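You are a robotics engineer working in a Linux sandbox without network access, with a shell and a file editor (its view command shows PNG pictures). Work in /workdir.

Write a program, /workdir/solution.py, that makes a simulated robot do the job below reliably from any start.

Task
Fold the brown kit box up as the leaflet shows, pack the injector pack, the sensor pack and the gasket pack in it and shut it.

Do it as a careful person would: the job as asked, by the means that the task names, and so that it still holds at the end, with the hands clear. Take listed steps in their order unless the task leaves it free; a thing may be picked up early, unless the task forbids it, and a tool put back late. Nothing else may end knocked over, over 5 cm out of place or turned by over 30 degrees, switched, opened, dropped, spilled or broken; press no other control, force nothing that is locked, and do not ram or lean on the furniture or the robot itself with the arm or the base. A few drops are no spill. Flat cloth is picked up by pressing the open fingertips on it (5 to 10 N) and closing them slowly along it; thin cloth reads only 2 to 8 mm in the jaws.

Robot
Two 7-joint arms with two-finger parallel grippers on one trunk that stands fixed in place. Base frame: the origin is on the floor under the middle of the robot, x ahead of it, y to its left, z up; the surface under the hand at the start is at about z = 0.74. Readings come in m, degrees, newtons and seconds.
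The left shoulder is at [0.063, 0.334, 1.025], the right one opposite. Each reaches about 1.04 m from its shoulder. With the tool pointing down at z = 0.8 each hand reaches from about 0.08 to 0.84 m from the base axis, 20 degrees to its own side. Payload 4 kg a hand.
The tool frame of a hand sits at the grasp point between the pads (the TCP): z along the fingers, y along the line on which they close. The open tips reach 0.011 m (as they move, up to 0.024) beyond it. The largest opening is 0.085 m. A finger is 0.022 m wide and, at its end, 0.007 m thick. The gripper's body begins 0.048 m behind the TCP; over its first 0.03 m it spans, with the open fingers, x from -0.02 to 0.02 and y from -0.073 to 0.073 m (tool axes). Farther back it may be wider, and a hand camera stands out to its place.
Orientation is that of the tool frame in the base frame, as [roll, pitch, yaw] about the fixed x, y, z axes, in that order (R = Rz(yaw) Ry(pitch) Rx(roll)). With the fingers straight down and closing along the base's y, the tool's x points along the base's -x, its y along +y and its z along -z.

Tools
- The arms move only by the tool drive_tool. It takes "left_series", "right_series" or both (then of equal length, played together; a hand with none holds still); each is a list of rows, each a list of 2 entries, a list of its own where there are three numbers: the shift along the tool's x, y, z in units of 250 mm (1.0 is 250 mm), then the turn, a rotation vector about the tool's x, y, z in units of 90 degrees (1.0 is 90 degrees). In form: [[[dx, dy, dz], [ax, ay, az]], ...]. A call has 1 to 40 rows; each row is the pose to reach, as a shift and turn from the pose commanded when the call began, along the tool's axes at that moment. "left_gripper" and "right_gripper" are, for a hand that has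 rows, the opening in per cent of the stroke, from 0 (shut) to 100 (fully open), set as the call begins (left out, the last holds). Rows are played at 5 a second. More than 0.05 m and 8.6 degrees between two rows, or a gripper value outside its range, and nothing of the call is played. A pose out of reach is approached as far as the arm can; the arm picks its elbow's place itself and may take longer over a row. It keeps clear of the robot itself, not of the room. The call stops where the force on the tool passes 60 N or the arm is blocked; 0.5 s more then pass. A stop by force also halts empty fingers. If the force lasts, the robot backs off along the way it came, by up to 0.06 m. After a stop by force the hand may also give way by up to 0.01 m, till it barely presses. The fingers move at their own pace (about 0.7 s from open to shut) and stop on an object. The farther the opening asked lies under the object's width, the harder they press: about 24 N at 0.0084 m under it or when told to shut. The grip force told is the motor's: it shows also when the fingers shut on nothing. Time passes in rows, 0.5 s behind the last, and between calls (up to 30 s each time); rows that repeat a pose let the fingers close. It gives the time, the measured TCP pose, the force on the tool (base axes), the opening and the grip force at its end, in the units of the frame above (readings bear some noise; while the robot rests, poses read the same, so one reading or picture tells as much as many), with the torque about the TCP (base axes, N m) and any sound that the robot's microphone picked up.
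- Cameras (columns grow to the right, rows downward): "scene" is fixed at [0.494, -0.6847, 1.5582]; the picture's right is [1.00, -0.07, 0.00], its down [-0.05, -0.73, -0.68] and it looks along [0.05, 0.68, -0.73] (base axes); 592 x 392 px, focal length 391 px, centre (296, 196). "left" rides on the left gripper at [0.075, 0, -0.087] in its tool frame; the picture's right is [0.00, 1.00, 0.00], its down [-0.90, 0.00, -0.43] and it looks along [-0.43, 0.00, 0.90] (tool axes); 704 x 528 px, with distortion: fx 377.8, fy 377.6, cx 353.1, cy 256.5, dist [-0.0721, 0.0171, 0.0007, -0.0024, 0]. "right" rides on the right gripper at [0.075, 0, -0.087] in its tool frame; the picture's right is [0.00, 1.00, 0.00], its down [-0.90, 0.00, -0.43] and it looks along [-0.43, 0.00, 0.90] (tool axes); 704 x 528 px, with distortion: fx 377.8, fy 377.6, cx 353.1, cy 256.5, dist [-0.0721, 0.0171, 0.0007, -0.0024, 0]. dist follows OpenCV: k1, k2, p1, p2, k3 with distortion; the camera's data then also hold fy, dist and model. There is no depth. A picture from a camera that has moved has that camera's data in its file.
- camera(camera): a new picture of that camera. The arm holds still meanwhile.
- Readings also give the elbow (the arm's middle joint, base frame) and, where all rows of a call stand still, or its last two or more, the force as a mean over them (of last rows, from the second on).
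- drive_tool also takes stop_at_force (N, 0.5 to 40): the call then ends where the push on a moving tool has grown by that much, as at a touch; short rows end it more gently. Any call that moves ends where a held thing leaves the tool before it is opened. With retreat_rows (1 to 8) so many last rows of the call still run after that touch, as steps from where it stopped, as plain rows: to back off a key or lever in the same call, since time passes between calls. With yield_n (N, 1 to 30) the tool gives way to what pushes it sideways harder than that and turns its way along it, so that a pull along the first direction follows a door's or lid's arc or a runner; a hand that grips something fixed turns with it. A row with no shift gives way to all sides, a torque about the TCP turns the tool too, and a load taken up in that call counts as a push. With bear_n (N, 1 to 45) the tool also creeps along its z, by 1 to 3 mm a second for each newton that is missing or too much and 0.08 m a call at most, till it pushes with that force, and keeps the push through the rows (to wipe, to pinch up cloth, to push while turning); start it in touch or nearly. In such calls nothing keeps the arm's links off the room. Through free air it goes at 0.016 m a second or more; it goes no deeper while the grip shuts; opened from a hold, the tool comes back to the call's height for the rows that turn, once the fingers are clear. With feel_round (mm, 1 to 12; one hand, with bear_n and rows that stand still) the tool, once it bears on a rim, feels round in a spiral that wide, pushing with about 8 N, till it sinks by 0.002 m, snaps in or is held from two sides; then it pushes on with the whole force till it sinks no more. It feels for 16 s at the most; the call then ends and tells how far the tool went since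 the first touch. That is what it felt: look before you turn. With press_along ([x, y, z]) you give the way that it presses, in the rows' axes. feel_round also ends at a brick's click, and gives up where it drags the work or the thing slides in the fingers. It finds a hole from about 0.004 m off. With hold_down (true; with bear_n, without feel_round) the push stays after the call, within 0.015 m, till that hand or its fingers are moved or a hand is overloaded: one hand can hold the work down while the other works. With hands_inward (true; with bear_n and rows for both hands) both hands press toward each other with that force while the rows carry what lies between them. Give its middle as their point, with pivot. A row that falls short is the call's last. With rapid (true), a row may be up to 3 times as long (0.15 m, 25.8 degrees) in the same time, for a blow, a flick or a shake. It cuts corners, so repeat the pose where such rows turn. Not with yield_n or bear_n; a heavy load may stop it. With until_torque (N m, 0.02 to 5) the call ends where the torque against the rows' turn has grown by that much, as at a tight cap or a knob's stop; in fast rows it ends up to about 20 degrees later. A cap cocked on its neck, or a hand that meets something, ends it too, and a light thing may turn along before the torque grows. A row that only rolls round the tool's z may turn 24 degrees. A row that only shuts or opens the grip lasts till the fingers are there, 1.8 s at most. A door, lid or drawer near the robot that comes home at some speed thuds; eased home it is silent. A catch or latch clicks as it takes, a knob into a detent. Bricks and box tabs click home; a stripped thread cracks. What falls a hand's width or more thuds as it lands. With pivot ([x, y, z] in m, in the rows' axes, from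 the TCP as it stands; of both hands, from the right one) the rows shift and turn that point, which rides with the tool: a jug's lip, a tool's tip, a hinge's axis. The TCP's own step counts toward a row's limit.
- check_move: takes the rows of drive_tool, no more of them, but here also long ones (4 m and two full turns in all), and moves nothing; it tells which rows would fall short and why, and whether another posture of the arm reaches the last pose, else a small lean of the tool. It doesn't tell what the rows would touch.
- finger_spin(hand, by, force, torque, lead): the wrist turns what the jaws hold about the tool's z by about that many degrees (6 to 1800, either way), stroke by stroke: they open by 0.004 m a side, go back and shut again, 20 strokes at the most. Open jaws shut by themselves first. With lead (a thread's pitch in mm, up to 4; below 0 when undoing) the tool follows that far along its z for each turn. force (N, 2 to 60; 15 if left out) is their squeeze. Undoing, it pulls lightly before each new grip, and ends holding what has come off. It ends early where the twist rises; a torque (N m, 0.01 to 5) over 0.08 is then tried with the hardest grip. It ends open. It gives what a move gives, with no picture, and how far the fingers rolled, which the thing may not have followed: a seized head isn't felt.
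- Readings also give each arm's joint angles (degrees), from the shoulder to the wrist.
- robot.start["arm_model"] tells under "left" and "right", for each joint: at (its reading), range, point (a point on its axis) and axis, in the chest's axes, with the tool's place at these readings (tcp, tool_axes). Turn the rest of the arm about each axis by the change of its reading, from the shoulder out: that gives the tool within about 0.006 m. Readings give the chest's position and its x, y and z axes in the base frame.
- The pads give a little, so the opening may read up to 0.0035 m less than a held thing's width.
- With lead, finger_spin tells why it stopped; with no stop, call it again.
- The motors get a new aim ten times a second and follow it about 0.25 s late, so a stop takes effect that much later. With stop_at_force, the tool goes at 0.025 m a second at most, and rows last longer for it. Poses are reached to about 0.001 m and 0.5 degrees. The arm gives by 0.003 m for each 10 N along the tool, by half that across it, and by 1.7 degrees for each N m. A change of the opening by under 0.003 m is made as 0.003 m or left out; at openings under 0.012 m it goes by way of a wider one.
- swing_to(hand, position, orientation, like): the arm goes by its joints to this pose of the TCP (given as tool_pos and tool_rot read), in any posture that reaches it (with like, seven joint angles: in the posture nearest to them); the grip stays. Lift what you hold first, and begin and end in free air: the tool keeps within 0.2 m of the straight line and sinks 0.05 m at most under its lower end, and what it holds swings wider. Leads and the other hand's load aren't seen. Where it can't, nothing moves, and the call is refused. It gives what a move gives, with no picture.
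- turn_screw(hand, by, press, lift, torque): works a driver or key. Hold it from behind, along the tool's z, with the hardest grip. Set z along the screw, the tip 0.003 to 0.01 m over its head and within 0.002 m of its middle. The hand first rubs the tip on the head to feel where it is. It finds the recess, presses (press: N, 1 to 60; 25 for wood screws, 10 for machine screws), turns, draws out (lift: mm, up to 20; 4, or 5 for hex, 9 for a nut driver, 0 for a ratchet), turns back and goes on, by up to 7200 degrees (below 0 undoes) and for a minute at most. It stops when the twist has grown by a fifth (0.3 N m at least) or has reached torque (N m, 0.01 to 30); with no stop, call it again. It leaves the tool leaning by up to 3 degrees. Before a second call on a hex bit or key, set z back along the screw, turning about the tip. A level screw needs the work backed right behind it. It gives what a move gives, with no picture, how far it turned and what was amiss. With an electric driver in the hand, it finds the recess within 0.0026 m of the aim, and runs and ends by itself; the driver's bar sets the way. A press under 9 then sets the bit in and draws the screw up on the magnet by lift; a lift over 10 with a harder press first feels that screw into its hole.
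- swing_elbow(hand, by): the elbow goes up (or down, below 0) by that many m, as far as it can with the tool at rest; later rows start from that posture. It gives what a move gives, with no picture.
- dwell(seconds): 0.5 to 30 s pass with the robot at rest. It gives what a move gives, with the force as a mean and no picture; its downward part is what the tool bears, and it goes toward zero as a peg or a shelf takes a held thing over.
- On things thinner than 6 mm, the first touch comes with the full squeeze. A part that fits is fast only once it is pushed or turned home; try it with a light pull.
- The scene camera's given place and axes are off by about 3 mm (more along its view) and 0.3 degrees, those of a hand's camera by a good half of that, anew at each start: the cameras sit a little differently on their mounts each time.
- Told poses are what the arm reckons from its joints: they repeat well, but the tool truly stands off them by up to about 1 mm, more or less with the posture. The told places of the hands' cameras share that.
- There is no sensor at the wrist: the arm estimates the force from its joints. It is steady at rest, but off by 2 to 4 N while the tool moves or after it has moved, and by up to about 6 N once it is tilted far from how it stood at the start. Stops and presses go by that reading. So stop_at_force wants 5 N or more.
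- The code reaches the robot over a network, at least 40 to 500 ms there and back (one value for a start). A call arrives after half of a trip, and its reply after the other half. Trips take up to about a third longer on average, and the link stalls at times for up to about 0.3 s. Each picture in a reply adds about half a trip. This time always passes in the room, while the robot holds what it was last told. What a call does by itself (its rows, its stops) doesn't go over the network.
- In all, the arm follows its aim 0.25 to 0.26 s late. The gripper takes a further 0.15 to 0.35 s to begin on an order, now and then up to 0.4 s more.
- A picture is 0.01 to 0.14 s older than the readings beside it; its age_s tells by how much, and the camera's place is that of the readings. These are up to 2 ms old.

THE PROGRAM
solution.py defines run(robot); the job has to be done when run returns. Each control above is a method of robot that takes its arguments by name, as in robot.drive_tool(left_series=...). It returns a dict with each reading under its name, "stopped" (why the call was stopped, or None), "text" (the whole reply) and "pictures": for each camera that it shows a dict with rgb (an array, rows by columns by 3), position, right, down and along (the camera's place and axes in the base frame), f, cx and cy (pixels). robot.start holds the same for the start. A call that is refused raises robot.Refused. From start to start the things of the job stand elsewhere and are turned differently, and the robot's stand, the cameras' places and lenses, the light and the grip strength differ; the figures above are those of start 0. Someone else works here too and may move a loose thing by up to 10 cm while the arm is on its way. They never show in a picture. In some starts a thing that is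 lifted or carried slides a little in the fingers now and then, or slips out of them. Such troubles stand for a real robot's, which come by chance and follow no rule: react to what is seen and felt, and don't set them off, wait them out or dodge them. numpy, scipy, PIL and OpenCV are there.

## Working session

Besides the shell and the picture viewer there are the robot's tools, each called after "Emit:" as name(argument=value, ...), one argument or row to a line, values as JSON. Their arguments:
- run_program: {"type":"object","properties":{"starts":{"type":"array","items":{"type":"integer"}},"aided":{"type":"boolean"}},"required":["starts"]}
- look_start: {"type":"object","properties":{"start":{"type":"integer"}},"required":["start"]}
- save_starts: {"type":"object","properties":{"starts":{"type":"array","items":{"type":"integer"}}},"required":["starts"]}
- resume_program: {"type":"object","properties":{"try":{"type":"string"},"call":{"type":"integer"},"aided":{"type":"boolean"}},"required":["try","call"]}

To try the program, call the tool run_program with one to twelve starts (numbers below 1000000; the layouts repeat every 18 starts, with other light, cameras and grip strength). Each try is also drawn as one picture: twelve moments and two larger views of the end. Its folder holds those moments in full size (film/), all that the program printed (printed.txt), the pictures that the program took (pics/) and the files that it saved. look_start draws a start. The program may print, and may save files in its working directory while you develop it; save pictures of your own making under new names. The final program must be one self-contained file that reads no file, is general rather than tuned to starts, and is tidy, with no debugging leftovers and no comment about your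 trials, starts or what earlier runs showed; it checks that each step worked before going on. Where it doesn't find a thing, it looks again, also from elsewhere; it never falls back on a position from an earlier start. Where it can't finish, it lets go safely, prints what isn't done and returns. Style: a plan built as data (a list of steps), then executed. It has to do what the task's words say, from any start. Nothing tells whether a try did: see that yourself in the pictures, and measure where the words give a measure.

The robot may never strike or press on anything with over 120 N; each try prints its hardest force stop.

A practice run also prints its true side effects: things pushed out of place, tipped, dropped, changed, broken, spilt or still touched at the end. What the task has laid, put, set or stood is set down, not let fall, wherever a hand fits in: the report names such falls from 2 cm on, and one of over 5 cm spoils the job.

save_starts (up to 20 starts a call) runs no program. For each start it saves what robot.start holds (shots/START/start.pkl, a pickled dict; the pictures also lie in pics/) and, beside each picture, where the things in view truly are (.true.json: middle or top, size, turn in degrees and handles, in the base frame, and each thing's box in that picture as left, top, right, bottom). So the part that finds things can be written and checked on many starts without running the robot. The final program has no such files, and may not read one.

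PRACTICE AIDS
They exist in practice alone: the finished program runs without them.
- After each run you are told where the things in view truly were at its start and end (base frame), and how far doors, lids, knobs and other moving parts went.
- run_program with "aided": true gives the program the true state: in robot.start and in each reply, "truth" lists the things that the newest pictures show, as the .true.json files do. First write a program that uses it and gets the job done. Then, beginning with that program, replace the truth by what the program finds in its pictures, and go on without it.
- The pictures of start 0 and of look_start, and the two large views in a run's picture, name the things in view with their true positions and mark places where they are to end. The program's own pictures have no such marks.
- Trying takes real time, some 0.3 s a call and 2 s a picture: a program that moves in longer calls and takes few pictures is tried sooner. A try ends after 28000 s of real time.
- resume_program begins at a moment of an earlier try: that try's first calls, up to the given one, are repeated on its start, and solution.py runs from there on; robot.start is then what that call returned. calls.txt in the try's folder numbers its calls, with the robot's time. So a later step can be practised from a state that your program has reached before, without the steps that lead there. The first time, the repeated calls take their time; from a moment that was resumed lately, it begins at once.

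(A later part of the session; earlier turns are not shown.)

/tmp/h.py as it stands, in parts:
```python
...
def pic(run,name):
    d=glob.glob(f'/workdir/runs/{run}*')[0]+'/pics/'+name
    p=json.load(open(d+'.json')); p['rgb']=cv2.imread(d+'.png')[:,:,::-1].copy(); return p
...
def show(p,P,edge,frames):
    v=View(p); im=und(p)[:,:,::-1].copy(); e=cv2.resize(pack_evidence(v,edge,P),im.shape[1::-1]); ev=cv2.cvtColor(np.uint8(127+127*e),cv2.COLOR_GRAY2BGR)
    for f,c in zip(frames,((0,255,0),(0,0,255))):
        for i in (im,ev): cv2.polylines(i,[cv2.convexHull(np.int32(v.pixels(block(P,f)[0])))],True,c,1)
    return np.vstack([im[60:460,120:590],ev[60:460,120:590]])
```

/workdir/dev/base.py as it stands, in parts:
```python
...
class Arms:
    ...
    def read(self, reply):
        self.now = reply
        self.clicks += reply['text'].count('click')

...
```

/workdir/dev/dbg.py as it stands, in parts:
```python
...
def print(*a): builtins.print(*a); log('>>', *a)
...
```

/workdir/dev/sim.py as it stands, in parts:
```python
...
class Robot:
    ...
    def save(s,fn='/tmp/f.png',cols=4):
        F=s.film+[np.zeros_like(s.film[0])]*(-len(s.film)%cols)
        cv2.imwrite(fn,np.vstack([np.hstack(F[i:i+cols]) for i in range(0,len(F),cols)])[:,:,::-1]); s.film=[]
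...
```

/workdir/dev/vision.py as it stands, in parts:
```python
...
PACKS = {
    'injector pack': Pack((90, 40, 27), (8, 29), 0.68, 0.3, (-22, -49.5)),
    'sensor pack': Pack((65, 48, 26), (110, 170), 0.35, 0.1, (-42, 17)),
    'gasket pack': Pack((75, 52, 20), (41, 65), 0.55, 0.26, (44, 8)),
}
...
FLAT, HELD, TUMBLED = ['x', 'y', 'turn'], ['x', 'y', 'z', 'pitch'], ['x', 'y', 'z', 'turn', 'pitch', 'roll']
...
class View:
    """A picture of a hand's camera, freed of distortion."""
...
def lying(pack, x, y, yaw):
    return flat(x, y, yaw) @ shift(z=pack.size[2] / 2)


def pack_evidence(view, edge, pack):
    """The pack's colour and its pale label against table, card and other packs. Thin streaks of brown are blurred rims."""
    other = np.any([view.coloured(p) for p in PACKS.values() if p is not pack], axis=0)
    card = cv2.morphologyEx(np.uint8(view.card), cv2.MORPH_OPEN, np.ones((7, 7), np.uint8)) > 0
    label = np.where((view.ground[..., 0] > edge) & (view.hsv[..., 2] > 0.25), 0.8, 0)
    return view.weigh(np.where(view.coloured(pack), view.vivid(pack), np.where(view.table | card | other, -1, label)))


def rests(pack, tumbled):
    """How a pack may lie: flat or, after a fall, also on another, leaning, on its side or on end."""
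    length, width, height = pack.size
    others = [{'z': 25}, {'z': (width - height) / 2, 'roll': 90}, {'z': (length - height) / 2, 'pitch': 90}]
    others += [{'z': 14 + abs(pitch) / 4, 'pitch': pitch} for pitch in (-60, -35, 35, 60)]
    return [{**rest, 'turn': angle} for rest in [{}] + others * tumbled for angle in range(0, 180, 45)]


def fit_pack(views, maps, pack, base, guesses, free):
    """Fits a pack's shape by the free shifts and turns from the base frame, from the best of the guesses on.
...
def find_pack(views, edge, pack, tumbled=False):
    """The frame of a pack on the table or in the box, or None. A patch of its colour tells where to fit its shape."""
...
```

```bash
cd /workdir; cat dev/steps.py
```

```text
# ---------------------------------------------------------------- the job

# frame: the pack's; pose: the tool's; up: the way out; held: the tool's pose in the pack's frame once the jaws are shut.
Grasp = namedtuple('Grasp', 'hand frame pose up width held')


class Job:
    def __init__(self, robot):
        self.arms = Arms(robot)
        self.state = dict.fromkeys(PLACE + HINGES + ['on lid'], 0.0)
        self.locked = {'wall top', 'inner wall'}   # creases that are not measured anew
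        self.edge = None                           # x of the table's front edge
        self.views = []                            # the newest pictures
        self.packs = {}                            # where each pack was last seen
        self.upset = set()                         # packs that may not lie flat
        self.attempt = 0                           # how often the present step has been tried
        self.extra = 0.0                           # how much farther a repeated fold goes
        self.load = None                           # the grasp on the pack that is held

    @property
    def box(self):
        return flat(*(self.state[k] for k in PLACE))

    @property
    def height(self):
        """How high a hand has to be to pass over the box."""
        return max(110.0, np.vstack(box_solids(panel_frames(self.state)))[:, 2].max() - TABLE + 55)

    def go(self, poses, then=None, gaps=None):
        self.arms.travel(poses, self.height, then, gaps)

    def placed(self, frame):
        self.state.update(x=frame[0, 3], y=frame[1, 3], yaw=heading(frame))

    def in_box(self, frame):
        return (np.linalg.inv(self.box) @ frame)[:2, 3]

    def inside(self, name):
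        return name in self.packs and 'front wall' in self.locked and (abs(self.in_box(self.packs[name])) < (100, 85)).all()

    def packed(self, name):
        """Whether the pack lies on its own place in the box."""
        if not self.inside(name) or name in self.upset:
            return False
        askew = sin(heading(self.packs[name]) - self.state['yaw'])
        return (abs(self.in_box(self.packs[name]) - PACKS[name].spot) < (12, 10)).all() and abs(askew) < sin(14)

    # ------------------------------------------------------------ looking

    def take_views(self, poses):
        self.straighten([h for h in HANDS if not self.arms.upright(h)])
        self.go({h: within_reach(h, p) for h, p in poses.items()}, gaps=dict.fromkeys(poses, 85))
        self.views = [self.arms.view(h) for h in poses]

    def note_packs(self, names=PACKS):
        seen = {name: find_pack(self.views, self.edge, PACKS[name], name in self.upset) for name in names}
        self.packs.update({name: frame for name, frame in seen.items() if frame is not None})
        return [name for name, frame in seen.items() if frame is not None]

    def overviews(self):
        """Takes pictures of the whole table from one place after another."""
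        for x, y, lean in ((500, 280, 25), (400, 200, 15), (580, 380, 30), (420, 430, 15)):
            self.take_views({h: hand_at(x, y * SIDE[h], TABLE + 430, -lean) for h in HANDS})
            yield

    def straighten(self, hands):
        """Swings these arms into their usual posture, high over the table."""
        arms = self.arms
        for hand in HANDS if hands else ():
            arms.lift(hand, 360)
        for hand in sorted(hands, key=lambda h: -SIDE[h] * arms.aim[h][1, 3]):
            arms.swing(hand, hand_at(500, 280 * SIDE[hand], TABLE + 430, -25))

    def survey(self):
        """Brings the arms into a good posture and finds the table's edge, the blank and the packs."""
        self.straighten(HANDS)
        found = False
        for _ in self.overviews():
            self.edge = self.edge or find_edge(self.views)
            if self.edge:
                self.note_packs()
                found = found or self.search()
                if found and len(self.packs) == len(PACKS):
                    return
        if not found:
            raise Failed('the blank was not found')

    def calibrate(self):
        """Finds how the cameras truly sit on the hands, from where the blank seems to lie as the hands turn."""
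        frame, rows, seen = self.box, [], []
        for spin, vs in ((0, (125, -125)), (90, (135, -225))):
            self.take_views({h: frame @ hand_at(20, v, 280, spin=spin * SIDE[h]) for h, v in zip(HANDS, vs)})
            for hand, view in zip(HANDS, self.views):
                fit = find_box([view], self.edge, {**self.state, 'z': 0.0}, refined=['z'])
                if fit is None:
                    raise Failed('the blank was not seen')
                rows.append(np.hstack([np.eye(3)[:, :2]] + [-view.axes.T * (h == hand) for h in HANDS]))
                seen += [fit['x'], fit['y'], fit['z']]
        found, misfit = np.linalg.lstsq(np.vstack(rows), seen, rcond=None)[:2]
        self.mark(f'{found} {misfit}')
        if misfit[0] > 20 or abs(found[2:]).max() > 10:
            raise Failed('the blank has moved')
        self.arms.mount = {h: self.arms.mount[h] + off for h, off in zip(HANDS, found[2:].reshape(2, 3))}
        self.look()

    def search(self):
        """Looks for the box wherever card shows in the newest pictures."""
        card = np.vstack([v.ground[v.card & v.clear & (abs(v.ground[..., 0] - self.edge - 250) < 250)] for v in self.views])
        if len(card) < 1000:
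            return False
        x, y = np.median(card, axis=0)
        fits = [find_box(self.views, self.edge, {**self.state, 'x': x, 'y': y + 60, 'yaw': yaw}) for yaw in (-35, 0, 35)]
        fits = [fit for fit in fits if fit]
        if fits:
            self.state = max(fits, key=lambda fit: fit['fit'])
        return bool(fits)

    def look(self, creases=()):
        """Finds the box again from above, and measures the named creases anew."""
        for attempt, (u, v) in enumerate(((20, 125), (-10, 160), (20, 125))):
            if attempt == 2 and not any(self.search() for _ in self.overviews()):
                break
            frame = flat(self.state['x'], self.state['y'], 0)
            poses = {h: frame @ hand_at(u, v * SIDE[h], 280) for h in HANDS}
            if self.state['lid'] > 80:   # a lid that is ajar shows only from low down
                poses['right'] = frame @ hand_at(u, -280, 170, side=-50)
            self.take_views(poses)
            for hand in HANDS if self.state['lid'] < 80 else ():
                self.arms.settle(hand)
            free = [name for name in HINGES if name not in self.locked]
            state = find_box(self.views, self.edge, self.state, [name for name in free if name in creases or attempt],
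                             [name for name in free if abs(self.state[name]) > 4])
            if state:
                moved = apart(self.box, flat(*(state[k] for k in PLACE)))[0] > 45
                self.state = state
                if state['x'] - self.edge < 135:
                    self.edge = find_edge(self.views) or self.edge
                self.note_packs()
                return self.look(creases) if moved else None
        raise Failed('the box was not found')

    # ------------------------------------------------------------ moving the box

    def edge_in_box(self, v):
        """Where the table's front edge crosses the box's frame, at v along it."""
        return (self.edge - self.box[0, 3] - self.box[0, 1] * v) / self.box[0, 0]

    def pin(self, spot, height):
        """The shut hand with its lowest edge this high over the flat card. spot: u, v, lean, side, spin."""
        pose = hand_at(*spot[:2], CARD + height, *spot[2:])
        return self.box @ shift(z=abs(pose[2, 0]) * PAD + abs(pose[2, 1]) * 6.5) @ pose

    def unpin(self, hand, rows, height):
        """The way of a hand that goes on pinning the card for so many rows and then lifts off."""
        pose = self.arms.aim[hand]
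        return [pose] * rows + [shift(z=20) @ pose, self.arms.raised(hand, height)]

    def with_lid(self, pose):
        """The way down to a pose on the flat card. Where the lid stands up, the fingertips rock the box over onto it."""
        back = self.state['back wall'] + self.state['lid']
        tip = np.linalg.inv(self.box) @ pose @ [0, 0, TIP, 1]
        angles = np.linspace(back + 5, 0, 12) if back > 8 else [0]
        return [shift(*(self.box @ (rocked(-a) @ tip - tip))[:3]) @ pose for a in angles]

    def bring(self, inset, *ys):
        """Brings the box square to the table, with its middle inset from the edge. Packs in the way are set aside first."""
        y = np.interp(self.edge, (300, 450), ys)
        for _ in range(10):
            for name in PACKS:
                if name in self.packs and not self.inside(name) and self.in_the_way(*self.packs[name][:2, 3]):
                    self.set_aside(name)
                    self.look()
            goal = flat(self.edge + inset, y, 0)
            off, turned = abs(goal - self.box)[:2, 3], abs(self.state['yaw'])
            if off[0] < max(5, inset / 15) and off[1] < 15 and turned < 2.2 and not self.state['on lid']:
                return
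            if 'front wall' in self.locked:
                self.carry(goal)
            elif inset < 110 and (off[0] > 110 or off[1] > 90 or turned > 8):
                self.slide(shift(135 - inset) @ goal)
            else:
                self.slide(goal)
            self.look()
        raise Failed('the box would not stay in its place')

    def slide(self, goal):
        """Drags the blank with the fingertips of both hands."""
        box, spots = self.box, {'left': 30, 'right': -230}
        distance, angle = apart(box, goal)
        shares = np.linspace(0, 1, int(max(distance / 15, angle / 2.5)) + 2)

        def finger(hand, share, z):
            way = ((goal - box) @ [10, spots[hand], 0, 1])[:3]
            far = np.linalg.norm(way) + 1e-6
            lead = share * way / far * min(4 + 0.09 * far, 16, far)   # the arms give and the fingers creep
            return shift(*lead) @ between(box, goal, share) @ hand_at(10, spots[hand], z, side=10 * SIDE[hand])

        self.go({h: finger(h, 0, 12) for h in HANDS}, gaps=dict.fromkeys(HANDS, 0))
        path = [(0, 3), (0, 0.5)] + [(share, 0.5) for share in shares] + [(1, 0.5), (1, 4.5), (1, 20)]
        self.arms.move({h: [finger(h, *p) for p in path] for h in HANDS})
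        self.placed(goal)

    def over_front(self, z, tilt=0.0):
        return self.box @ rocked(tilt) @ hand_at(0, 83.4, z)

    def take_front(self):
        """The left hand grips the double front wall, and sets the box back on its base if it lies on its lid."""
        tilt = self.state['on lid'] * self.state['back wall']
        aside = within_reach('right', self.box @ hand_at(20, -320, 250))
        self.go({'left': self.over_front(68, tilt), 'right': aside}, gaps={'left': 32})
        self.arms.move({'left': [self.over_front(32, tilt)]}, stop_at_force=GENTLE)
        self.arms.move({}, {'left': 0})
        self.mark('front')
        if not 6 < self.arms.gap('left') < 13:
            raise Failed('the front wall was missed')
        if tilt:
            self.arms.move({'left': [self.over_front(32, a) for a in np.linspace(tilt, 0, 10)]})
            self.state['on lid'] = 0
            self.mark('based')

    def leave_front(self):
        self.arms.move({'left': [self.over_front(32)] * 4 + [self.over_front(100)]}, {'left': 32})

    def carry(self, goal):
        self.take_front()
        self.placed(goal)
        self.arms.move({'left': [self.over_front(32)]}, step=20)
        self.leave_front()

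    # ------------------------------------------------------------ folding

    def fold(self, panel, hand, hinge, outward, length, angle, most, pin, lean=(22, 22), depth=(17, 11), side=0, spin=180,
             across=0, beyond=None, seesaw=False, press=9, firm=0, hold=3, links=(), back=None):
        """Folds a panel over by angle, so that it springs back to where it belongs. One hand pins the blank; the other gets
        under the panel's rim, beyond the table's edge or while the blank is tipped over that edge, and follows its arc.

        hinge, outward, length: the crease in the box's frame, the way out from it and how far out the rim is.
        lean, depth: the finger's lean and its depth under the rim, early and late in the fold. side, spin: as for hand_at.
        across: how far the finger moves along the rim. beyond: how far past the table's edge it takes hold.
        pin, press: where the other hand pins, and by how many mm. firm, hold: corrections and seconds at the end of the arc.
        links: width and utmost angle of panels that fold first. back: the angle that the finger eases the panel back to."""
        arms, other = self.arms, OTHER[hand]
        angle = min(angle + self.extra, most)
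        if beyond:
            hinge = (self.edge_in_box(hinge[1] + sin(outward) * (length + sum(w for w, _ in links))) - beyond, hinge[1])
        frame = self.box @ shift(*hinge, CARD / 2) @ turn('z', outward)
        point = (-PAD * cos(spin), -9 * sin(spin))

        def finger(a, inward=0.0, base=np.eye(4), tilt=0.0):
            now, deep = np.interp(a, (45, angle), lean), np.interp(a, (60, 110), depth)
            left = a
            for width, limit in links:
                base, left = base @ turn('y', -min(left, limit)) @ shift(width), max(0.0, left - limit)
            rim = base @ turn('y', -left) @ np.array([length, 0, -CARD / 2, 1])
            slope = max(a + tilt, 90 - now)
            return frame @ hand_at(rim[0] - deep * cos(slope) - inward, across * np.interp(a, (25, 70), (0, 1)),
                                   rim[2] - deep * sin(slope), now, side, spin, point=point)

        first = max(0.0, self.state[panel] - 20) if not links else 0.0
        if seesaw and first < 22:
            pivot = self.edge_in_box(pin[1])

            def tipped(t):
                return self.box @ shift(pivot) @ turn('y', -t) @ shift(-pivot)

            def astride(z, t=0.0):
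                return tipped(t) @ hand_at(min(pivot + 30, -25), pin[1], z, side=5 * SIDE[other], spin=90 * SIDE[hand], gap=85)

            def kept_up(t):
                rise = (hinge[0] + length - pivot) * sin(10) - (hinge[0] - pivot) * sin(t)
                return np.degrees(np.arcsin(rise / length)) - t

            def under(t, inward):
                return finger(kept_up(t), inward, np.linalg.inv(frame) @ tipped(t) @ np.linalg.inv(self.box) @ frame, t)

            down = self.with_lid(astride(3.5)) + [astride(-2.5)] + [astride(-6.5, t) for t in (0, 3.3, 6.7, 10)]
            self.go({other: shift(z=10) @ down[0], hand: under(10, -19)}, {other: down}, {other: 85, hand: 0})
            tilts = [10, *np.linspace(10, 0, 8)]
            arms.move({hand: [under(10, -8)] + [under(t, 2) for t in tilts], other: [astride(-9, t) for t in [10, *tilts]]})
            first, path = kept_up(0), []
        else:
            spot = (*pin, 0, 15 * SIDE[other], 90 * SIDE[other]) if seesaw else pin
< truncated lines 285-402 >
...above=0.0):
        """The open left hand astride the tuck flap's crease, with the lid this many degrees above level: one
        fingertip on the lid, the other on the flap."""
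        gap, lever = 40, 27
        out, down = lever * cos(flap) + CARD / 2 * sin(flap), lever * sin(flap) - CARD / 2 * cos(flap)
        lean = np.degrees(np.arcsin((down + CARD / 2) / gap))
        return (self.box @ shift(0, -86.5, 54.5) @ turn('x', rise)
                @ hand_at(0, 163.3 + out + ahead, above - down, side=lean, gap=gap, point=(0, -gap / 2)))

    def lift_back(self):
        """The right hand pushes the back wall upright by the lid. A lid that lies low is scooped up first, and the
        fingers slide in toward the back wall once there is room for the hand, so that the lid's own crease does not give."""
        lid, back, bent = self.on_lid, self.state['back wall'], self.state['lid']
        if back + bent < 62:
            low = np.clip(back - 14, 5.5, 40)
            way = ([lid(low + a, 0, lever) for a, lever in ((0, 235), (0, 170), (3.5, 167), (6.5, 160))]
                   + [lid(a, 0, 148) for a in np.linspace(low + 10, 55, 6)]
                   + [lid(a, 0, lever) for a, lever in ((57, 125), (58, 100), (59, 75), (61, 55))])
            back, bent = 63, 0
        else:
            way = [shift(*self.box[:3, 1] * -max(45, 25 + 163 * cos(back + bent))) @ lid(back, bent, 35)]
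        self.go({'right': way[0]}, gaps={'right': 0})
        self.arms.move({'right': way + [lid(a, bent, 35) for a in np.linspace(back, 90, int((90 - back) / 7) + 2)]})
        self.mark('up')

    def shut(self, rise=27, tuck=106):
        """Lowers the lid with the wings inside the box, bends the flap in behind the front wall and presses the lid home."""
        arms, lid, wall, corner = self.arms, self.on_lid, self.on_wall, self.on_corner
        rest = self.state['flap']
        self.go({'left': wall(1, 10, 40, 60)}, {'left': [wall(1, 0.5, 40, 60)]}, {'left': 60})
        self.lift_back()
        arms.move({'right': [lid(90, a, 35) for a in np.linspace(self.state['lid'], 90 - rise, 12)]})
        arms.firm({'right': lid(90, 90 - rise, 35)}, 1)
        self.mark('lid')
        arms.move({'left': [wall(1, 45, 40), shift(z=110) @ wall(1, 45, 40), corner(rise, rest, 25, 45),
                            corner(rise, rest, 0, 20), corner(rise - 2, rest)]}, {'left': 40})
        self.mark('flap')
        arms.move({'right': [lid(90, 90 - rise, 35, 12), wall(-1, 30, 80), wall(-1, 30, 42), wall(-1, 2, 42)]})
        self.mark('back')
        shares = np.linspace(0, 1, 7)
        arms.move({'left': [corner(rise - 3, rest + t * (tuck - rest), -3 * t) for t in shares],
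                   'right': [wall(-1, 2 - 6 * t, 42) for t in shares]})
        self.mark('push')
        arms.move({'left': [corner(a, tuck, -3) for a in np.linspace(rise - 3, 12.5, 6)]})
        self.mark('in')
        arms.move({'left': [corner(12.5, tuck, ahead) for ahead in (3, 9, 15, 20)],
                   'right': [wall(-1, off, 42) for off in (-3, -2, -1, -0.5)]})
        self.mark('off')
        arms.move({'left': [corner(a, tuck, 20) for a in np.linspace(12.5, -0.4, 8)]})
        self.mark('down')
        arms.wait(3)
        arms.move({'left': [corner(0, tuck, 24, 4), corner(0, tuck, 40, 80)], 'right': [wall(-1, 10, 42), wall(-1, 20, 130)]})
        self.mark('left')
        self.state.update({'back wall': 88.0, 'lid': 92.0, 'flap': 87.0})
        arms.wait(5)
        self.mark('wait')

    # ------------------------------------------------------------ the packs

    def in_the_way(self, x, y):
        """Whether a pack at this place is where the box is worked on, or close to the blank as it lies."""
        by_the_blank = 'front wall' not in self.locked and (abs(self.in_box(flat(x, y, 0)) - (0, -75)) < (205, 325)).all()
        return by_the_blank or (x < self.edge + 335 and -345 < y < 410)

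    def by_the_box(self, name):
        u, v = self.in_box(self.packs[name])
        return 'front wall' in self.locked and abs(u) < 170 and -110 < v < 150

    def hand_for(self, name):
        return 'left' if self.packs[name][1, 3] > self.state['y'] - 120 else 'right'

    def grasp_for(self, hand, name):
        """The grasp on a pack: across its width, or by its faces if it lies on its side. The hand leans only for reach."""
        frame, size = self.packs[name], np.array(PACKS[name].size)
        across = 1 if abs(frame[2, 1]) < 0.7 else 2
        y = frame[:3, across]
        x = np.cross(y, (0, 0, 1)) / np.linalg.norm(y[:2])
        sign = np.sign(x @ (frame[:3, 3] - SHOULDER * [1, SIDE[hand], 1]))
        level = shift(*frame[:3, 3])
        level[:3, :3] = np.column_stack([sign * x, sign * y, np.cross(x, y)])
        frame = min((frame @ turn('x', a) @ turn('z', b) for a in (0, 180) for b in (0, 180)), key=lambda f: apart(f, level)[1])
        top = 1 / max(abs(level[:3, 2] @ frame[:3, :3]) * 2 / size)
        leans = [(lean, side) for lean in range(0, 46, 5) for side in range(-24, 25, 4)]
        for lean, side in sorted(leans, key=lambda pair: pair[0] + 3 * abs(pair[1])):
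            depth = max(7 - top, top - 17) + PAD * sin(lean)
            pose, square = (level @ hand_at(0, 0, depth, -lean, s, gap=size[across]) for s in (side, 0))
            if reaches(hand, shift(z=50) @ pose):
                return Grasp(hand, frame, pose, level[:3, 2], size[across], np.linalg.inv(frame) @ square)
        raise Failed(f'the {name} is out of reach')

    def inspect(self, name):
        """Takes a close look at a pack, from a second place too if it may have tumbled. Returns the grasp on it."""
        arms, seen = self.arms, name in self.packs
        for _ in range(5):
            if not seen and not any(self.note_packs([name]) for _ in self.overviews()):
                break
            hand, before = self.hand_for(name), self.packs[name]
            aside = hand_at(self.edge + 150, 380 * SIDE[OTHER[hand]], TABLE + 280)
            hover = within_reach(hand, shift(z=100) @ self.grasp_for(hand, name).pose)
            arms.travel({hand: hover, OTHER[hand]: within_reach(OTHER[hand], aside)}, 260, gaps={hand: 85})
            self.views = [arms.view(hand)]
            seen = self.note_packs([name])
            if seen and np.linalg.norm((before - self.packs[name])[:2, 3]) < 30:
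                if name in self.upset:
                    arms.move({hand: [within_reach(hand, shift(0, 70 * SIDE[hand], 20) @ hover)]})
                    self.packs[name] = find_tumbled(self.views + [arms.view(hand)], self.edge, PACKS[name], self.packs[name])
                return self.grasp_for(hand, name)
        raise Failed(f'the {name} was not found')

    def pick(self, name, square=False):
        """Takes a pack by its middle. If it is to be held square under an upright hand, it may have to be set aside first."""
        arms = self.arms
        for attempt in range(6):
            grasp = hand, frame, pose, up, width, held = self.inspect(name)
            if square and held[2, 2] > -0.999:
                self.set_aside(name)
                continue
            opening, above = (width + 9, 50) if self.by_the_box(name) else (width + 26, 25)
            arms.move({hand: [shift(*up * z) @ pose for z in (65, above)]}, {hand: opening})
            if arms.tried({hand: [pose]}, stop_at_force=GENTLE):
                arms.move({hand: [pose] * 3}, {hand: width - 6})
                self.mark('held')
                self.load = grasp
                if self.holding() and (attempt > 2 or apart(frame, find_held(arms.view(hand), PACKS[name], frame))[0] < 13):
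                    return grasp
                self.load = None
                arms.move({hand: [pose] * 3}, {hand: opening})
            arms.move({hand: [shift(*up * 65) @ pose]})
            self.upset.add(name)
        raise Failed(f'the {name} could not be taken')

    def holding(self):
        return self.load and abs(self.arms.gap(self.load.hand) - self.load.width + 1) < 3

    def bear(self, name, way):
        """Carries the held pack along the way."""
        del self.packs[name]
        self.upset.add(name)
        self.arms.move({self.load.hand: [shift(z=12) @ self.load.pose] + way}, step=30, holding=True)
        if not self.holding():
            raise Failed(f'the {name} slipped out')

    def set_down(self, name, way, pose, room):
        """Lowers the held pack to the pose and lets it go. With no pose, or with something in its place, it is taken back."""
        arms, hand = self.arms, self.load.hand
        if pose is not None:
            arms.tried({hand: [shift(z=way[-1][2, 3] - pose[2, 3]) @ pose, pose]}, holding=True, stop_at_force=GENTLE)
        self.mark('down')
        if pose is None or arms.pose(hand)[2, 3] - pose[2, 3] > 14:
            if self.holding():
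                arms.move({hand: way[::-1]}, step=30, holding=True)
            raise Failed(f'the {name} did not get to its place')
        pose = arms.aim[hand]
        clear = pose @ shift(z=-25)
        arms.move({hand: [pose] * 3 + [clear, within_reach(hand, shift(z=55) @ clear)]}, {hand: self.load.width + room})
        self.load = None

    def set_aside(self, name):
        """Lays a pack flat on the nearest bare place that is out of the way and easy to reach."""
        pack = PACKS[name]
        spots = [(x, y) for x in np.arange(self.edge + 85, 720, 25) for y in (*range(440, 620, 20), *range(-380, -560, -20))]
        for _ in self.overviews():
            self.note_packs([name])
            bare = [s for s in spots if s[1] * SIDE[self.hand_for(name)] > 0 and not self.in_the_way(*s)
                    and any(view.bare(*s, 68) for view in self.views)]
            if bare:
                break
        else:
            raise Failed(f'there is no room for the {name}')
        hand, frame, start, _, _, held = self.pick(name)
        lean = apart(hand_at(0, 0, 0), held)[1]
        tool = between(hand_at(0, 0, 0), held, 46 / max(lean, 46))   # a steep pack tips over the rest of the way
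        corners = block(pack, tool @ np.linalg.inv(held))[0]
        tool = shift(*-corners.mean(0)[:2], -corners[:, 2].min()) @ tool
        places = [(*s, yaw) for s in bare for yaw in (0, np.copysign(90, heading(start))) if s[1] * SIDE[hand] > 0
                  and all(reaches(hand, flat(*s, yaw) @ shift(z=z) @ tool) for z in (0, 36 + lean))]
        if not places:
            raise Failed(f'there is no room for the {name}')
        x, y, yaw = min(places, key=lambda p: (abs(p[2]), apart(flat(*p), start)[0]))
        pose = flat(x, y, yaw) @ tool
        high = 70 if self.by_the_box(name) else 36
        way = [shift(z=high) @ start, shift(z=high) @ between(start, pose, 0.5), shift(z=36) @ pose]
        self.bear(name, way)
        self.set_down(name, way, pose, 20 if lean < 46 else 6)
        self.packs[name] = lying(pack, x, y, yaw)
        if lean < 46:
            self.upset.discard(name)

    def pack(self, name):
        """Carries a pack low round the lid and end first over a wall, and sets it down in the box."""
        if self.packed(name):
            return
        pack, (u, v) = PACKS[name], PACKS[name].spot
        hand, _, start, _, _, held = self.pick(name, square=True)
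        base = self.box @ shift(z=pack.size[2] / 2)
        place = base @ shift(u, v, CARD)
        if hand == 'left':
            outside, inside = (base @ shift(u, y) @ turn('z', 90) @ held for y in (170, 25))
        else:
            outside, inside = base @ shift(154, -30) @ turn('x', 20) @ held, place @ held
        wide = SIDE[hand] * max(SIDE[hand] * start[1, 3], SIDE[hand] * outside[1, 3])
        round_the_box = [(36, start), *((38, shift(y=wide - p[1, 3]) @ p) for p in (start, outside)),
                         (38, outside), (72, outside), (66, inside)]
        way = [shift(z=z) @ p for z, p in ([(66, start)] if self.by_the_box(name) else round_the_box) + [(64, place @ held)]]
        self.bear(name, way)
        view = self.arms.view(hand)
        expected = self.arms.aim[hand] @ np.linalg.inv(held)
        slid = np.linalg.inv(find_held(view, pack, expected)) @ expected
        off = apart(slid, np.eye(4))
        self.mark(f'slid {slid[:3, 3]} {off[1]:.1f}')
        pose = place @ held
        if np.greater(off, (25, 25)).any():   # slid far in the fingers: it is gripped anew or, in the end, lowered by feel
            pose = pose if self.attempt > 2 else None
        elif np.greater(off, (5, 8)).any():
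            pose = place @ shift(y=-slid[1, 3]) @ slid @ held
        self.set_down(name, way, pose, 7)
        self.upset.discard(name)

    # ------------------------------------------------------------ running the plan

    def mark(self, tag):
        pass

    def let_go(self):
        """Sets down a pack that is still held, frees both hands from whatever they touch and lifts them clear."""
        arms = self.arms
        if self.holding():
            hand = self.load.hand
            arms.tried({hand: [shift(z=TABLE + 20 - arms.aim[hand][2, 3]) @ arms.aim[hand]]}, stop_at_force=GENTLE)
        self.load = None
        gaps = {h: min(85, arms.gap(h) + 16) if arms.gap(h) > 1.5 else 0 for h in HANDS}
        arms.tried({h: [arms.aim[h]] * 3 for h in HANDS}, gaps)
        for hand in HANDS:
            if arms.aim[hand][2, 3] < TABLE + 240:
                arms.tried({hand: [within_reach(hand, arms.aim[hand] @ shift(z=-70))]}, step=15)
        for hand in HANDS:
            arms.lift(hand, 260)

    def lacking(self, step):
        """What is not yet as the step should leave it."""
        return [name for name, window in step.wanted.items()
                if not (self.packed(name) if name in PACKS else window[0] <= self.state[name] <= window[1])]

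    def carry_out(self, step):
        """Does a step, checks it in new pictures and repeats it where it has not worked."""
        self.extra, acted, lost, creases = 0.0, False, False, [*step.wanted, *step.moves]
        for attempt in range(6):
            self.attempt = attempt
            try:
                if lost:
                    self.look(creases)
                if not acted:
                    if step.station:
                        self.bring(*step.station)
                    step.action(self, **step.how)
                    acted = True
                    if step.wanted:
                        self.look(creases)
                lacking = self.lacking(step)
                if not lacking:
                    return
                print(f'{step.title}: not yet right: {", ".join(lacking)}')
                short = [step.wanted[name][0] + 3 - self.state[name] for name in lacking if name in HINGES]
                self.extra += np.clip(max(short, default=0) / 0.6, 0, 12)
                acted = lost = False
            except Failed as failure:
                print(f'{step.title}: {failure}')
                self.let_go()
                lost = True
        raise Failed(step.title)
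```

```bash
cd /workdir; cat dev/plan.py; cat /tmp/h.py; python3 - <<'E'
from PIL import Image
ns=['449_left','450_right','452_right','455_left','456_right','458_right']
ims=[Image.open(f'runs/064_start118/pics/{n}.png') for n in ns]
W=Image.new('RGB',(704*3,528*2))
for i,im in enumerate(ims): W.paste(im,(704*(i%3),528*(i//3)))
W.save('/tmp/a.png')
E
```

```text
# ---------------------------------------------------------------- the plan

# station: where the box has to lie: its middle's distance from the table's edge, and its y at a near and at a far table.
# wanted: the range that each crease has to rest in afterwards, or a pack that has to lie in the box.
# how: the arguments of the action. moves: other creases that the step disturbs.
Step = namedtuple('Step', 'title action station wanted how moves', defaults=(None, {}, {}, ()))
FAR_STATION, NEAR_STATION, FRONT_STATION = (48, 120, 120), (128, 120, 90), (55, 115, 80)
WING_STATION, FLAP_STATION, PACK_STATION = (120, 120, 90), (55, 40, 80), (130, 70, 40)

PLAN = [
    Step('find the things', Job.survey),
    Step('look at the blank', Job.look),
    Step('true the cameras', Job.calibrate),
    Step('fold the far side up', Job.fold, FAR_STATION, {'far side': (82, 97)},
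         dict(panel='far side', hand='left', hinge=(101.5, 35), outward=0, length=53, angle=149, most=154, pin=(0, -45),
              lean=(20, 22), side=30, spin=0, seesaw=True, firm=3, hold=5), ('far front ear', 'far back ear')),
    Step('fold the near side up', Job.fold, NEAR_STATION, {'near side': (82, 97)},
         dict(panel='near side', hand='right', hinge=(-101.5, -30), outward=180, length=53, angle=151, most=156,
              pin=(-20, 45, 10, 30), press=11, firm=3, hold=5), ('near front ear', 'near back ear')),
    Step('turn two ears in', Job.turn_ears, NEAR_STATION, {'near front ear': (76, 100), 'far back ear': (76, 104)},
         dict(left='near front ear', right='far back ear')),
    Step('turn the other ears in', Job.turn_ears, NEAR_STATION, {'far front ear': (76, 100), 'near back ear': (76, 104)},
         dict(left='far front ear', right='near back ear')),
    Step('fold the front wall up', Job.fold, FRONT_STATION, {'front wall': (36, 80)},
         dict(panel='front wall', hand='left', hinge=(0, 86.5), outward=90, length=51.7, angle=225, most=225,
              pin=(10, -20, 0, -18, -90), lean=(40, 0), depth=(14, 14), spin=-90, across=-50, beyond=22,
              links=((53.1, 90), (6.2, 97)), back=150)),
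    Step('roll the inner wall in', Job.roll_front, None, {'front wall': (84, 96)}),
    Step('take the front as locked', Job.lock_front),
    Step('fold the back wall up', Job.raise_back, WING_STATION, {'lid slope': (24, 120)}, moves=('back wall', 'lid')),
    Step('fold the far wing in', Job.fold, FAR_STATION, {'far wing': (87, 108)},
         dict(panel='far wing', hand='right', hinge=(96.5, -245), outward=0, length=45.8, angle=166, most=174, pin=(0, -180),
              lean=(20, 8), depth=(17, 8), side=-30, spin=0, seesaw=True)),
    Step('fold the near wing in', Job.fold, WING_STATION, {'near wing': (87, 108)},
         dict(panel='near wing', hand='left', hinge=(-96.5, -220), outward=180, length=45.8, angle=170, most=176,
              pin=(10, -270, 10, -30), press=11, lean=(22, 8), depth=(17, 8))),
    Step('fold the tuck flap in', Job.fold, FLAP_STATION, {'flap': (44, 78)},
         dict(panel='flap', hand='right', hinge=(0, -303), outward=-90, length=47, angle=108, most=135, pin=(10, -185, 0, 20, 90),
              lean=(40, 25), depth=(14, 11), spin=90, across=60, beyond=19)),
    *[Step(f'pack the {name}', Job.pack, PACK_STATION, {name: None}, dict(name=name)) for name in PACKS],
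    Step('shut the lid', Job.shut, PACK_STATION, {'back wall': (78, 98), 'lid slope': (174, 186)}, moves=('lid',)),
]


def run(robot):
    job = Job(robot)
    for number, step in enumerate(PLAN):
        try:
            job.carry_out(step)
        except (Failed, robot.Refused) as failure:
            job.let_go()
            print(f'Stopped ({failure}). Not done:', '; '.join(s.title for s in PLAN[number:]))
            return
    print('The box is folded, packed and shut.')
exec(open('/workdir/dev/vt.py').read())
import json
def pic(run,name):
    d=glob.glob(f'/workdir/runs/{run}*')[0]+'/pics/'+name
    p=json.load(open(d+'.json')); p['rgb']=cv2.imread(d+'.png')[:,:,::-1].copy(); return p
def tool(p):
    # tool pose from the camera's
    A=np.array([p['right'],p['down'],p['along']]); L=np.array([[0,1,0],[-0.9008,0,-0.4342],[-0.4342,0,0.9008]])
    m=np.eye(4); m[:3,:3]=A.T@L; m[:3,3]=np.multiply(p['position'],1000)-m[:3,:3]@[75,0,-87]; return m
def expected(p,P):
    top=P.size[2]/2; held=hand_at(0,0,max(7-top,top-17),gap=P.size[1]); return tool(p)@np.linalg.inv(held)
def show(p,P,edge,frames):
    v=View(p); im=und(p)[:,:,::-1].copy(); e=cv2.resize(pack_evidence(v,edge,P),im.shape[1::-1]); ev=cv2.cvtColor(np.uint8(127+127*e),cv2.COLOR_GRAY2BGR)
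    for f,c in zip(frames,((0,255,0),(0,0,255))):
        for i in (im,ev): cv2.polylines(i,[cv2.convexHull(np.int32(v.pixels(block(P,f)[0])))],True,c,1)
    return np.vstack([im[60:460,120:590],ev[60:460,120:590]])
```

View /tmp/a.png

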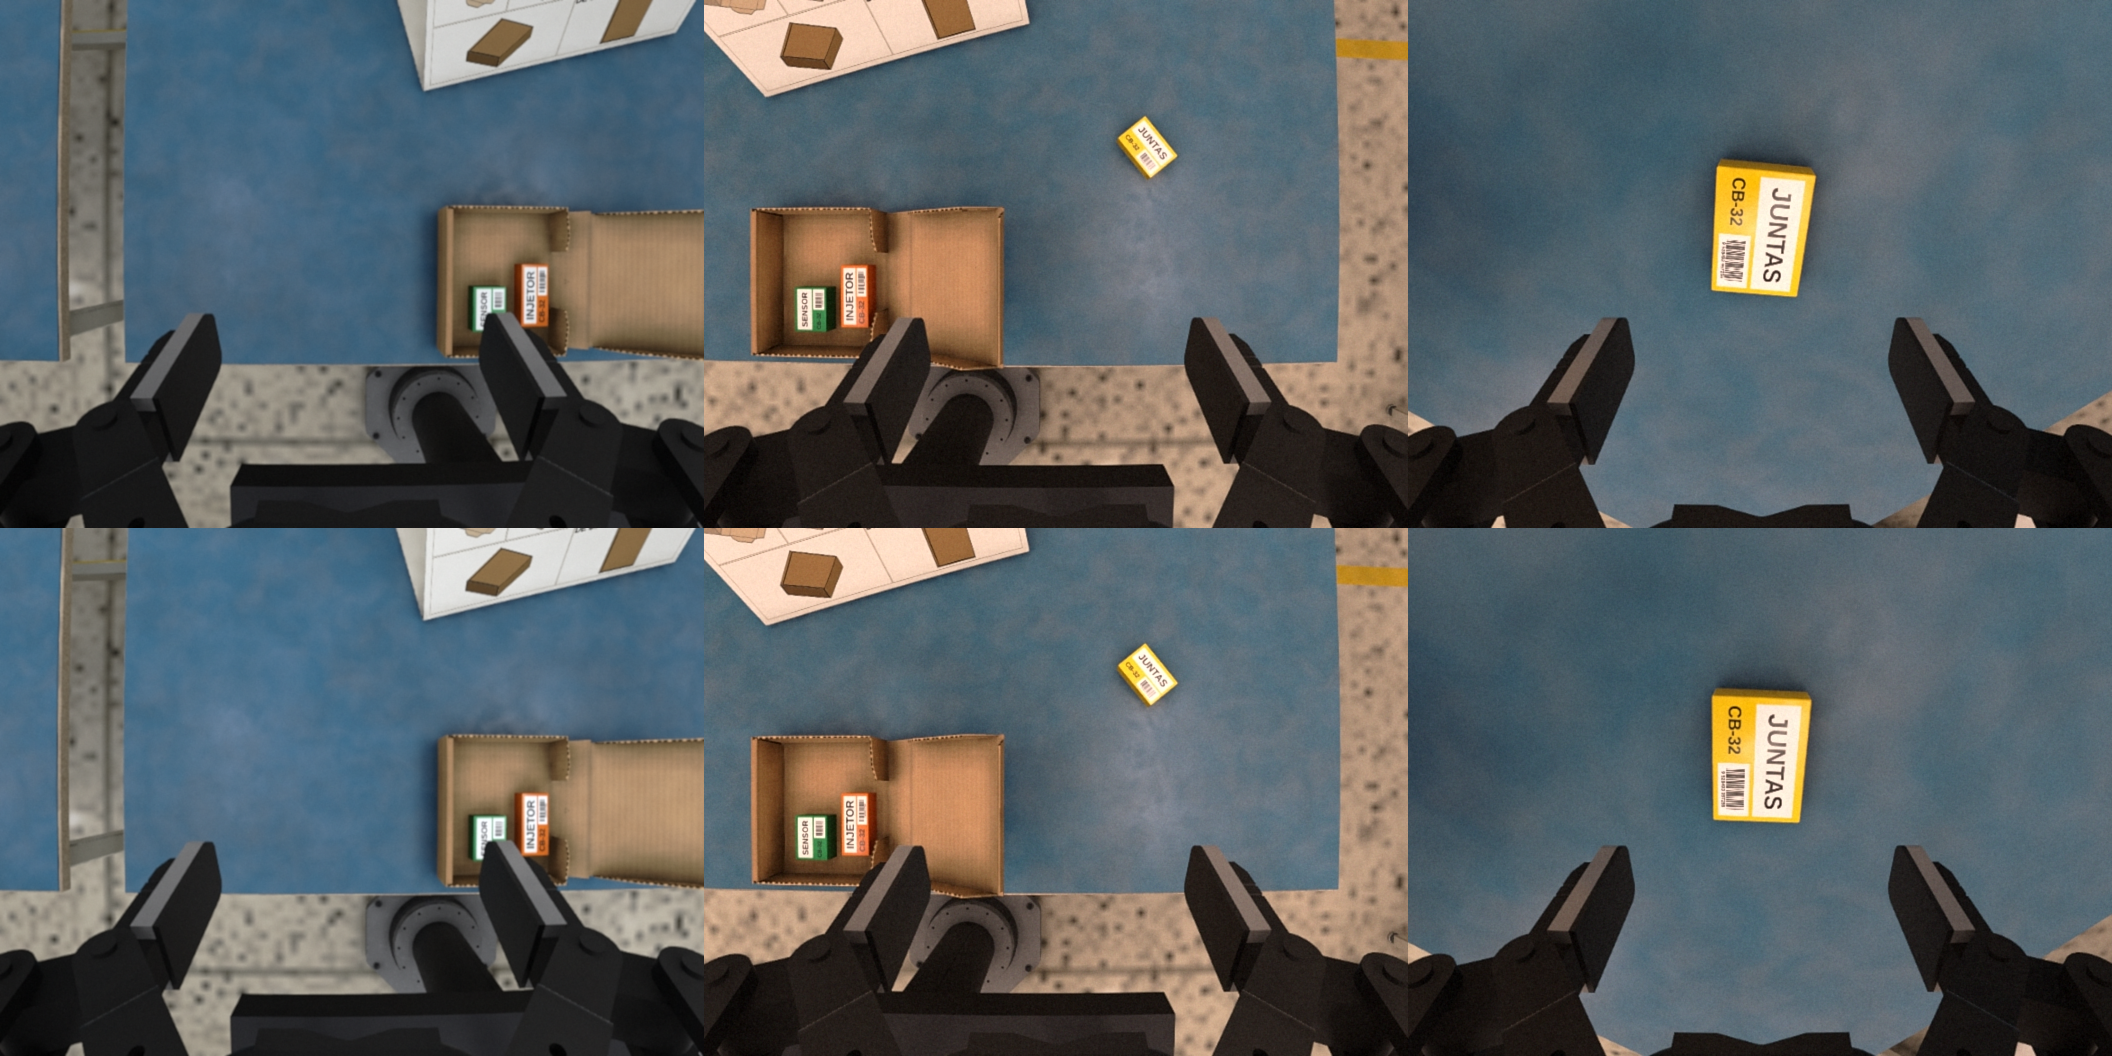

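```bash
cd /workdir; cat dev/vt.py; cat > /tmp/t1.py <<'E'
exec(open('/tmp/h.py').read())
P=PACKS['gasket pack']; out=[]
for n in ('456_right','458_right','452_right'):
    p=pic('064_start118',n); v=View(p)
    f=lying(P,678,-412,-141)
    e=pack_evidence(v,354,P)
    print(n,find_pack([v],354,P), fit_pack([v],[e],P,f,rests(P,False),FLAT)[1:])
    print(np.median(v.hsv[100:150,380:450].reshape(-1,3),0))
    out.append(show(p,P,354,[f]))
cv2.imwrite('/tmp/a.png',np.hstack(out))
E
python3 /tmp/t1.py
```

```text
import pickle,time,sys,glob
exec(open('/workdir/dev/base.py').read()); exec(open('/workdir/dev/vision.py').read())
np.set_printoptions(precision=1,suppress=True,linewidth=200)
def nm(t): return t['name'].replace('brown kit box','').strip().replace('left','far').replace('right','near').replace('lid wing','wing').replace('lid flap','flap')
def short(k): return {'far wing': 'FWG', 'near wing': 'NWG'}.get(k) or ''.join(w[0] for w in k.split()).upper()
def load(run):
    f=open(glob.glob(f'/workdir/runs/{run}*/shots.pkl')[0],'rb'); S=[]
    try:
        while True:
            s=pickle.load(f); S+=s if isinstance(s,list) else [s]
    except EOFError: pass
    for s in S: s['rgb']=cv2.imdecode(s['rgb'],1)[:,:,::-1].copy()
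    return S
def tstate(ts,st=None):
    st=dict(st or {h:0.0 for h in HINGES})
    for t in ts:
        n=nm(t)
        if n=='': st.update(x=t['centre'][0]*1000,y=t['centre'][1]*1000,yaw=t['yaw']%360-180)
        elif 'now' in t: st[n]=t['now']
    return st
def und(p):
    lens = np.array([[p['f'], 0, p['cx']], [0, p.get('fy', p['f']), p['cy']], [0, 0, 1]])
    return cv2.undistort(p['rgb'], lens, np.array(p.get('dist', np.zeros(5)), float))
def draw(p,st,z=1):
    v=View(p); im=cv2.resize(und(p)[:,:,::-1],None,fx=z,fy=z,interpolation=cv2.INTER_CUBIC)
    im=(255*(im/255)**0.8).astype(np.uint8)
    if st:
      F=panel_frames(st)
      for n,pp in PANELS.items():
        q=v.pixels(prism(F[n],pp[3],0,0)[:len(pp[3])])
        cv2.polylines(im,[np.int32(((q+.5)*z-.5)*16)],True,(0,0,255),1,cv2.LINE_AA,4)
    return im
456_right None (0.8791585829264779, np.float64(0.2409420289855072))
[200.6   0.2   0.5]
458_right None (0.7987273638432695, np.float64(0.04465563295800701))
[203.8   0.2   0.4]
452_right None (0.7961280788509071, np.float64(0.09806196471751372))
[203.5   0.2   0.4]
```

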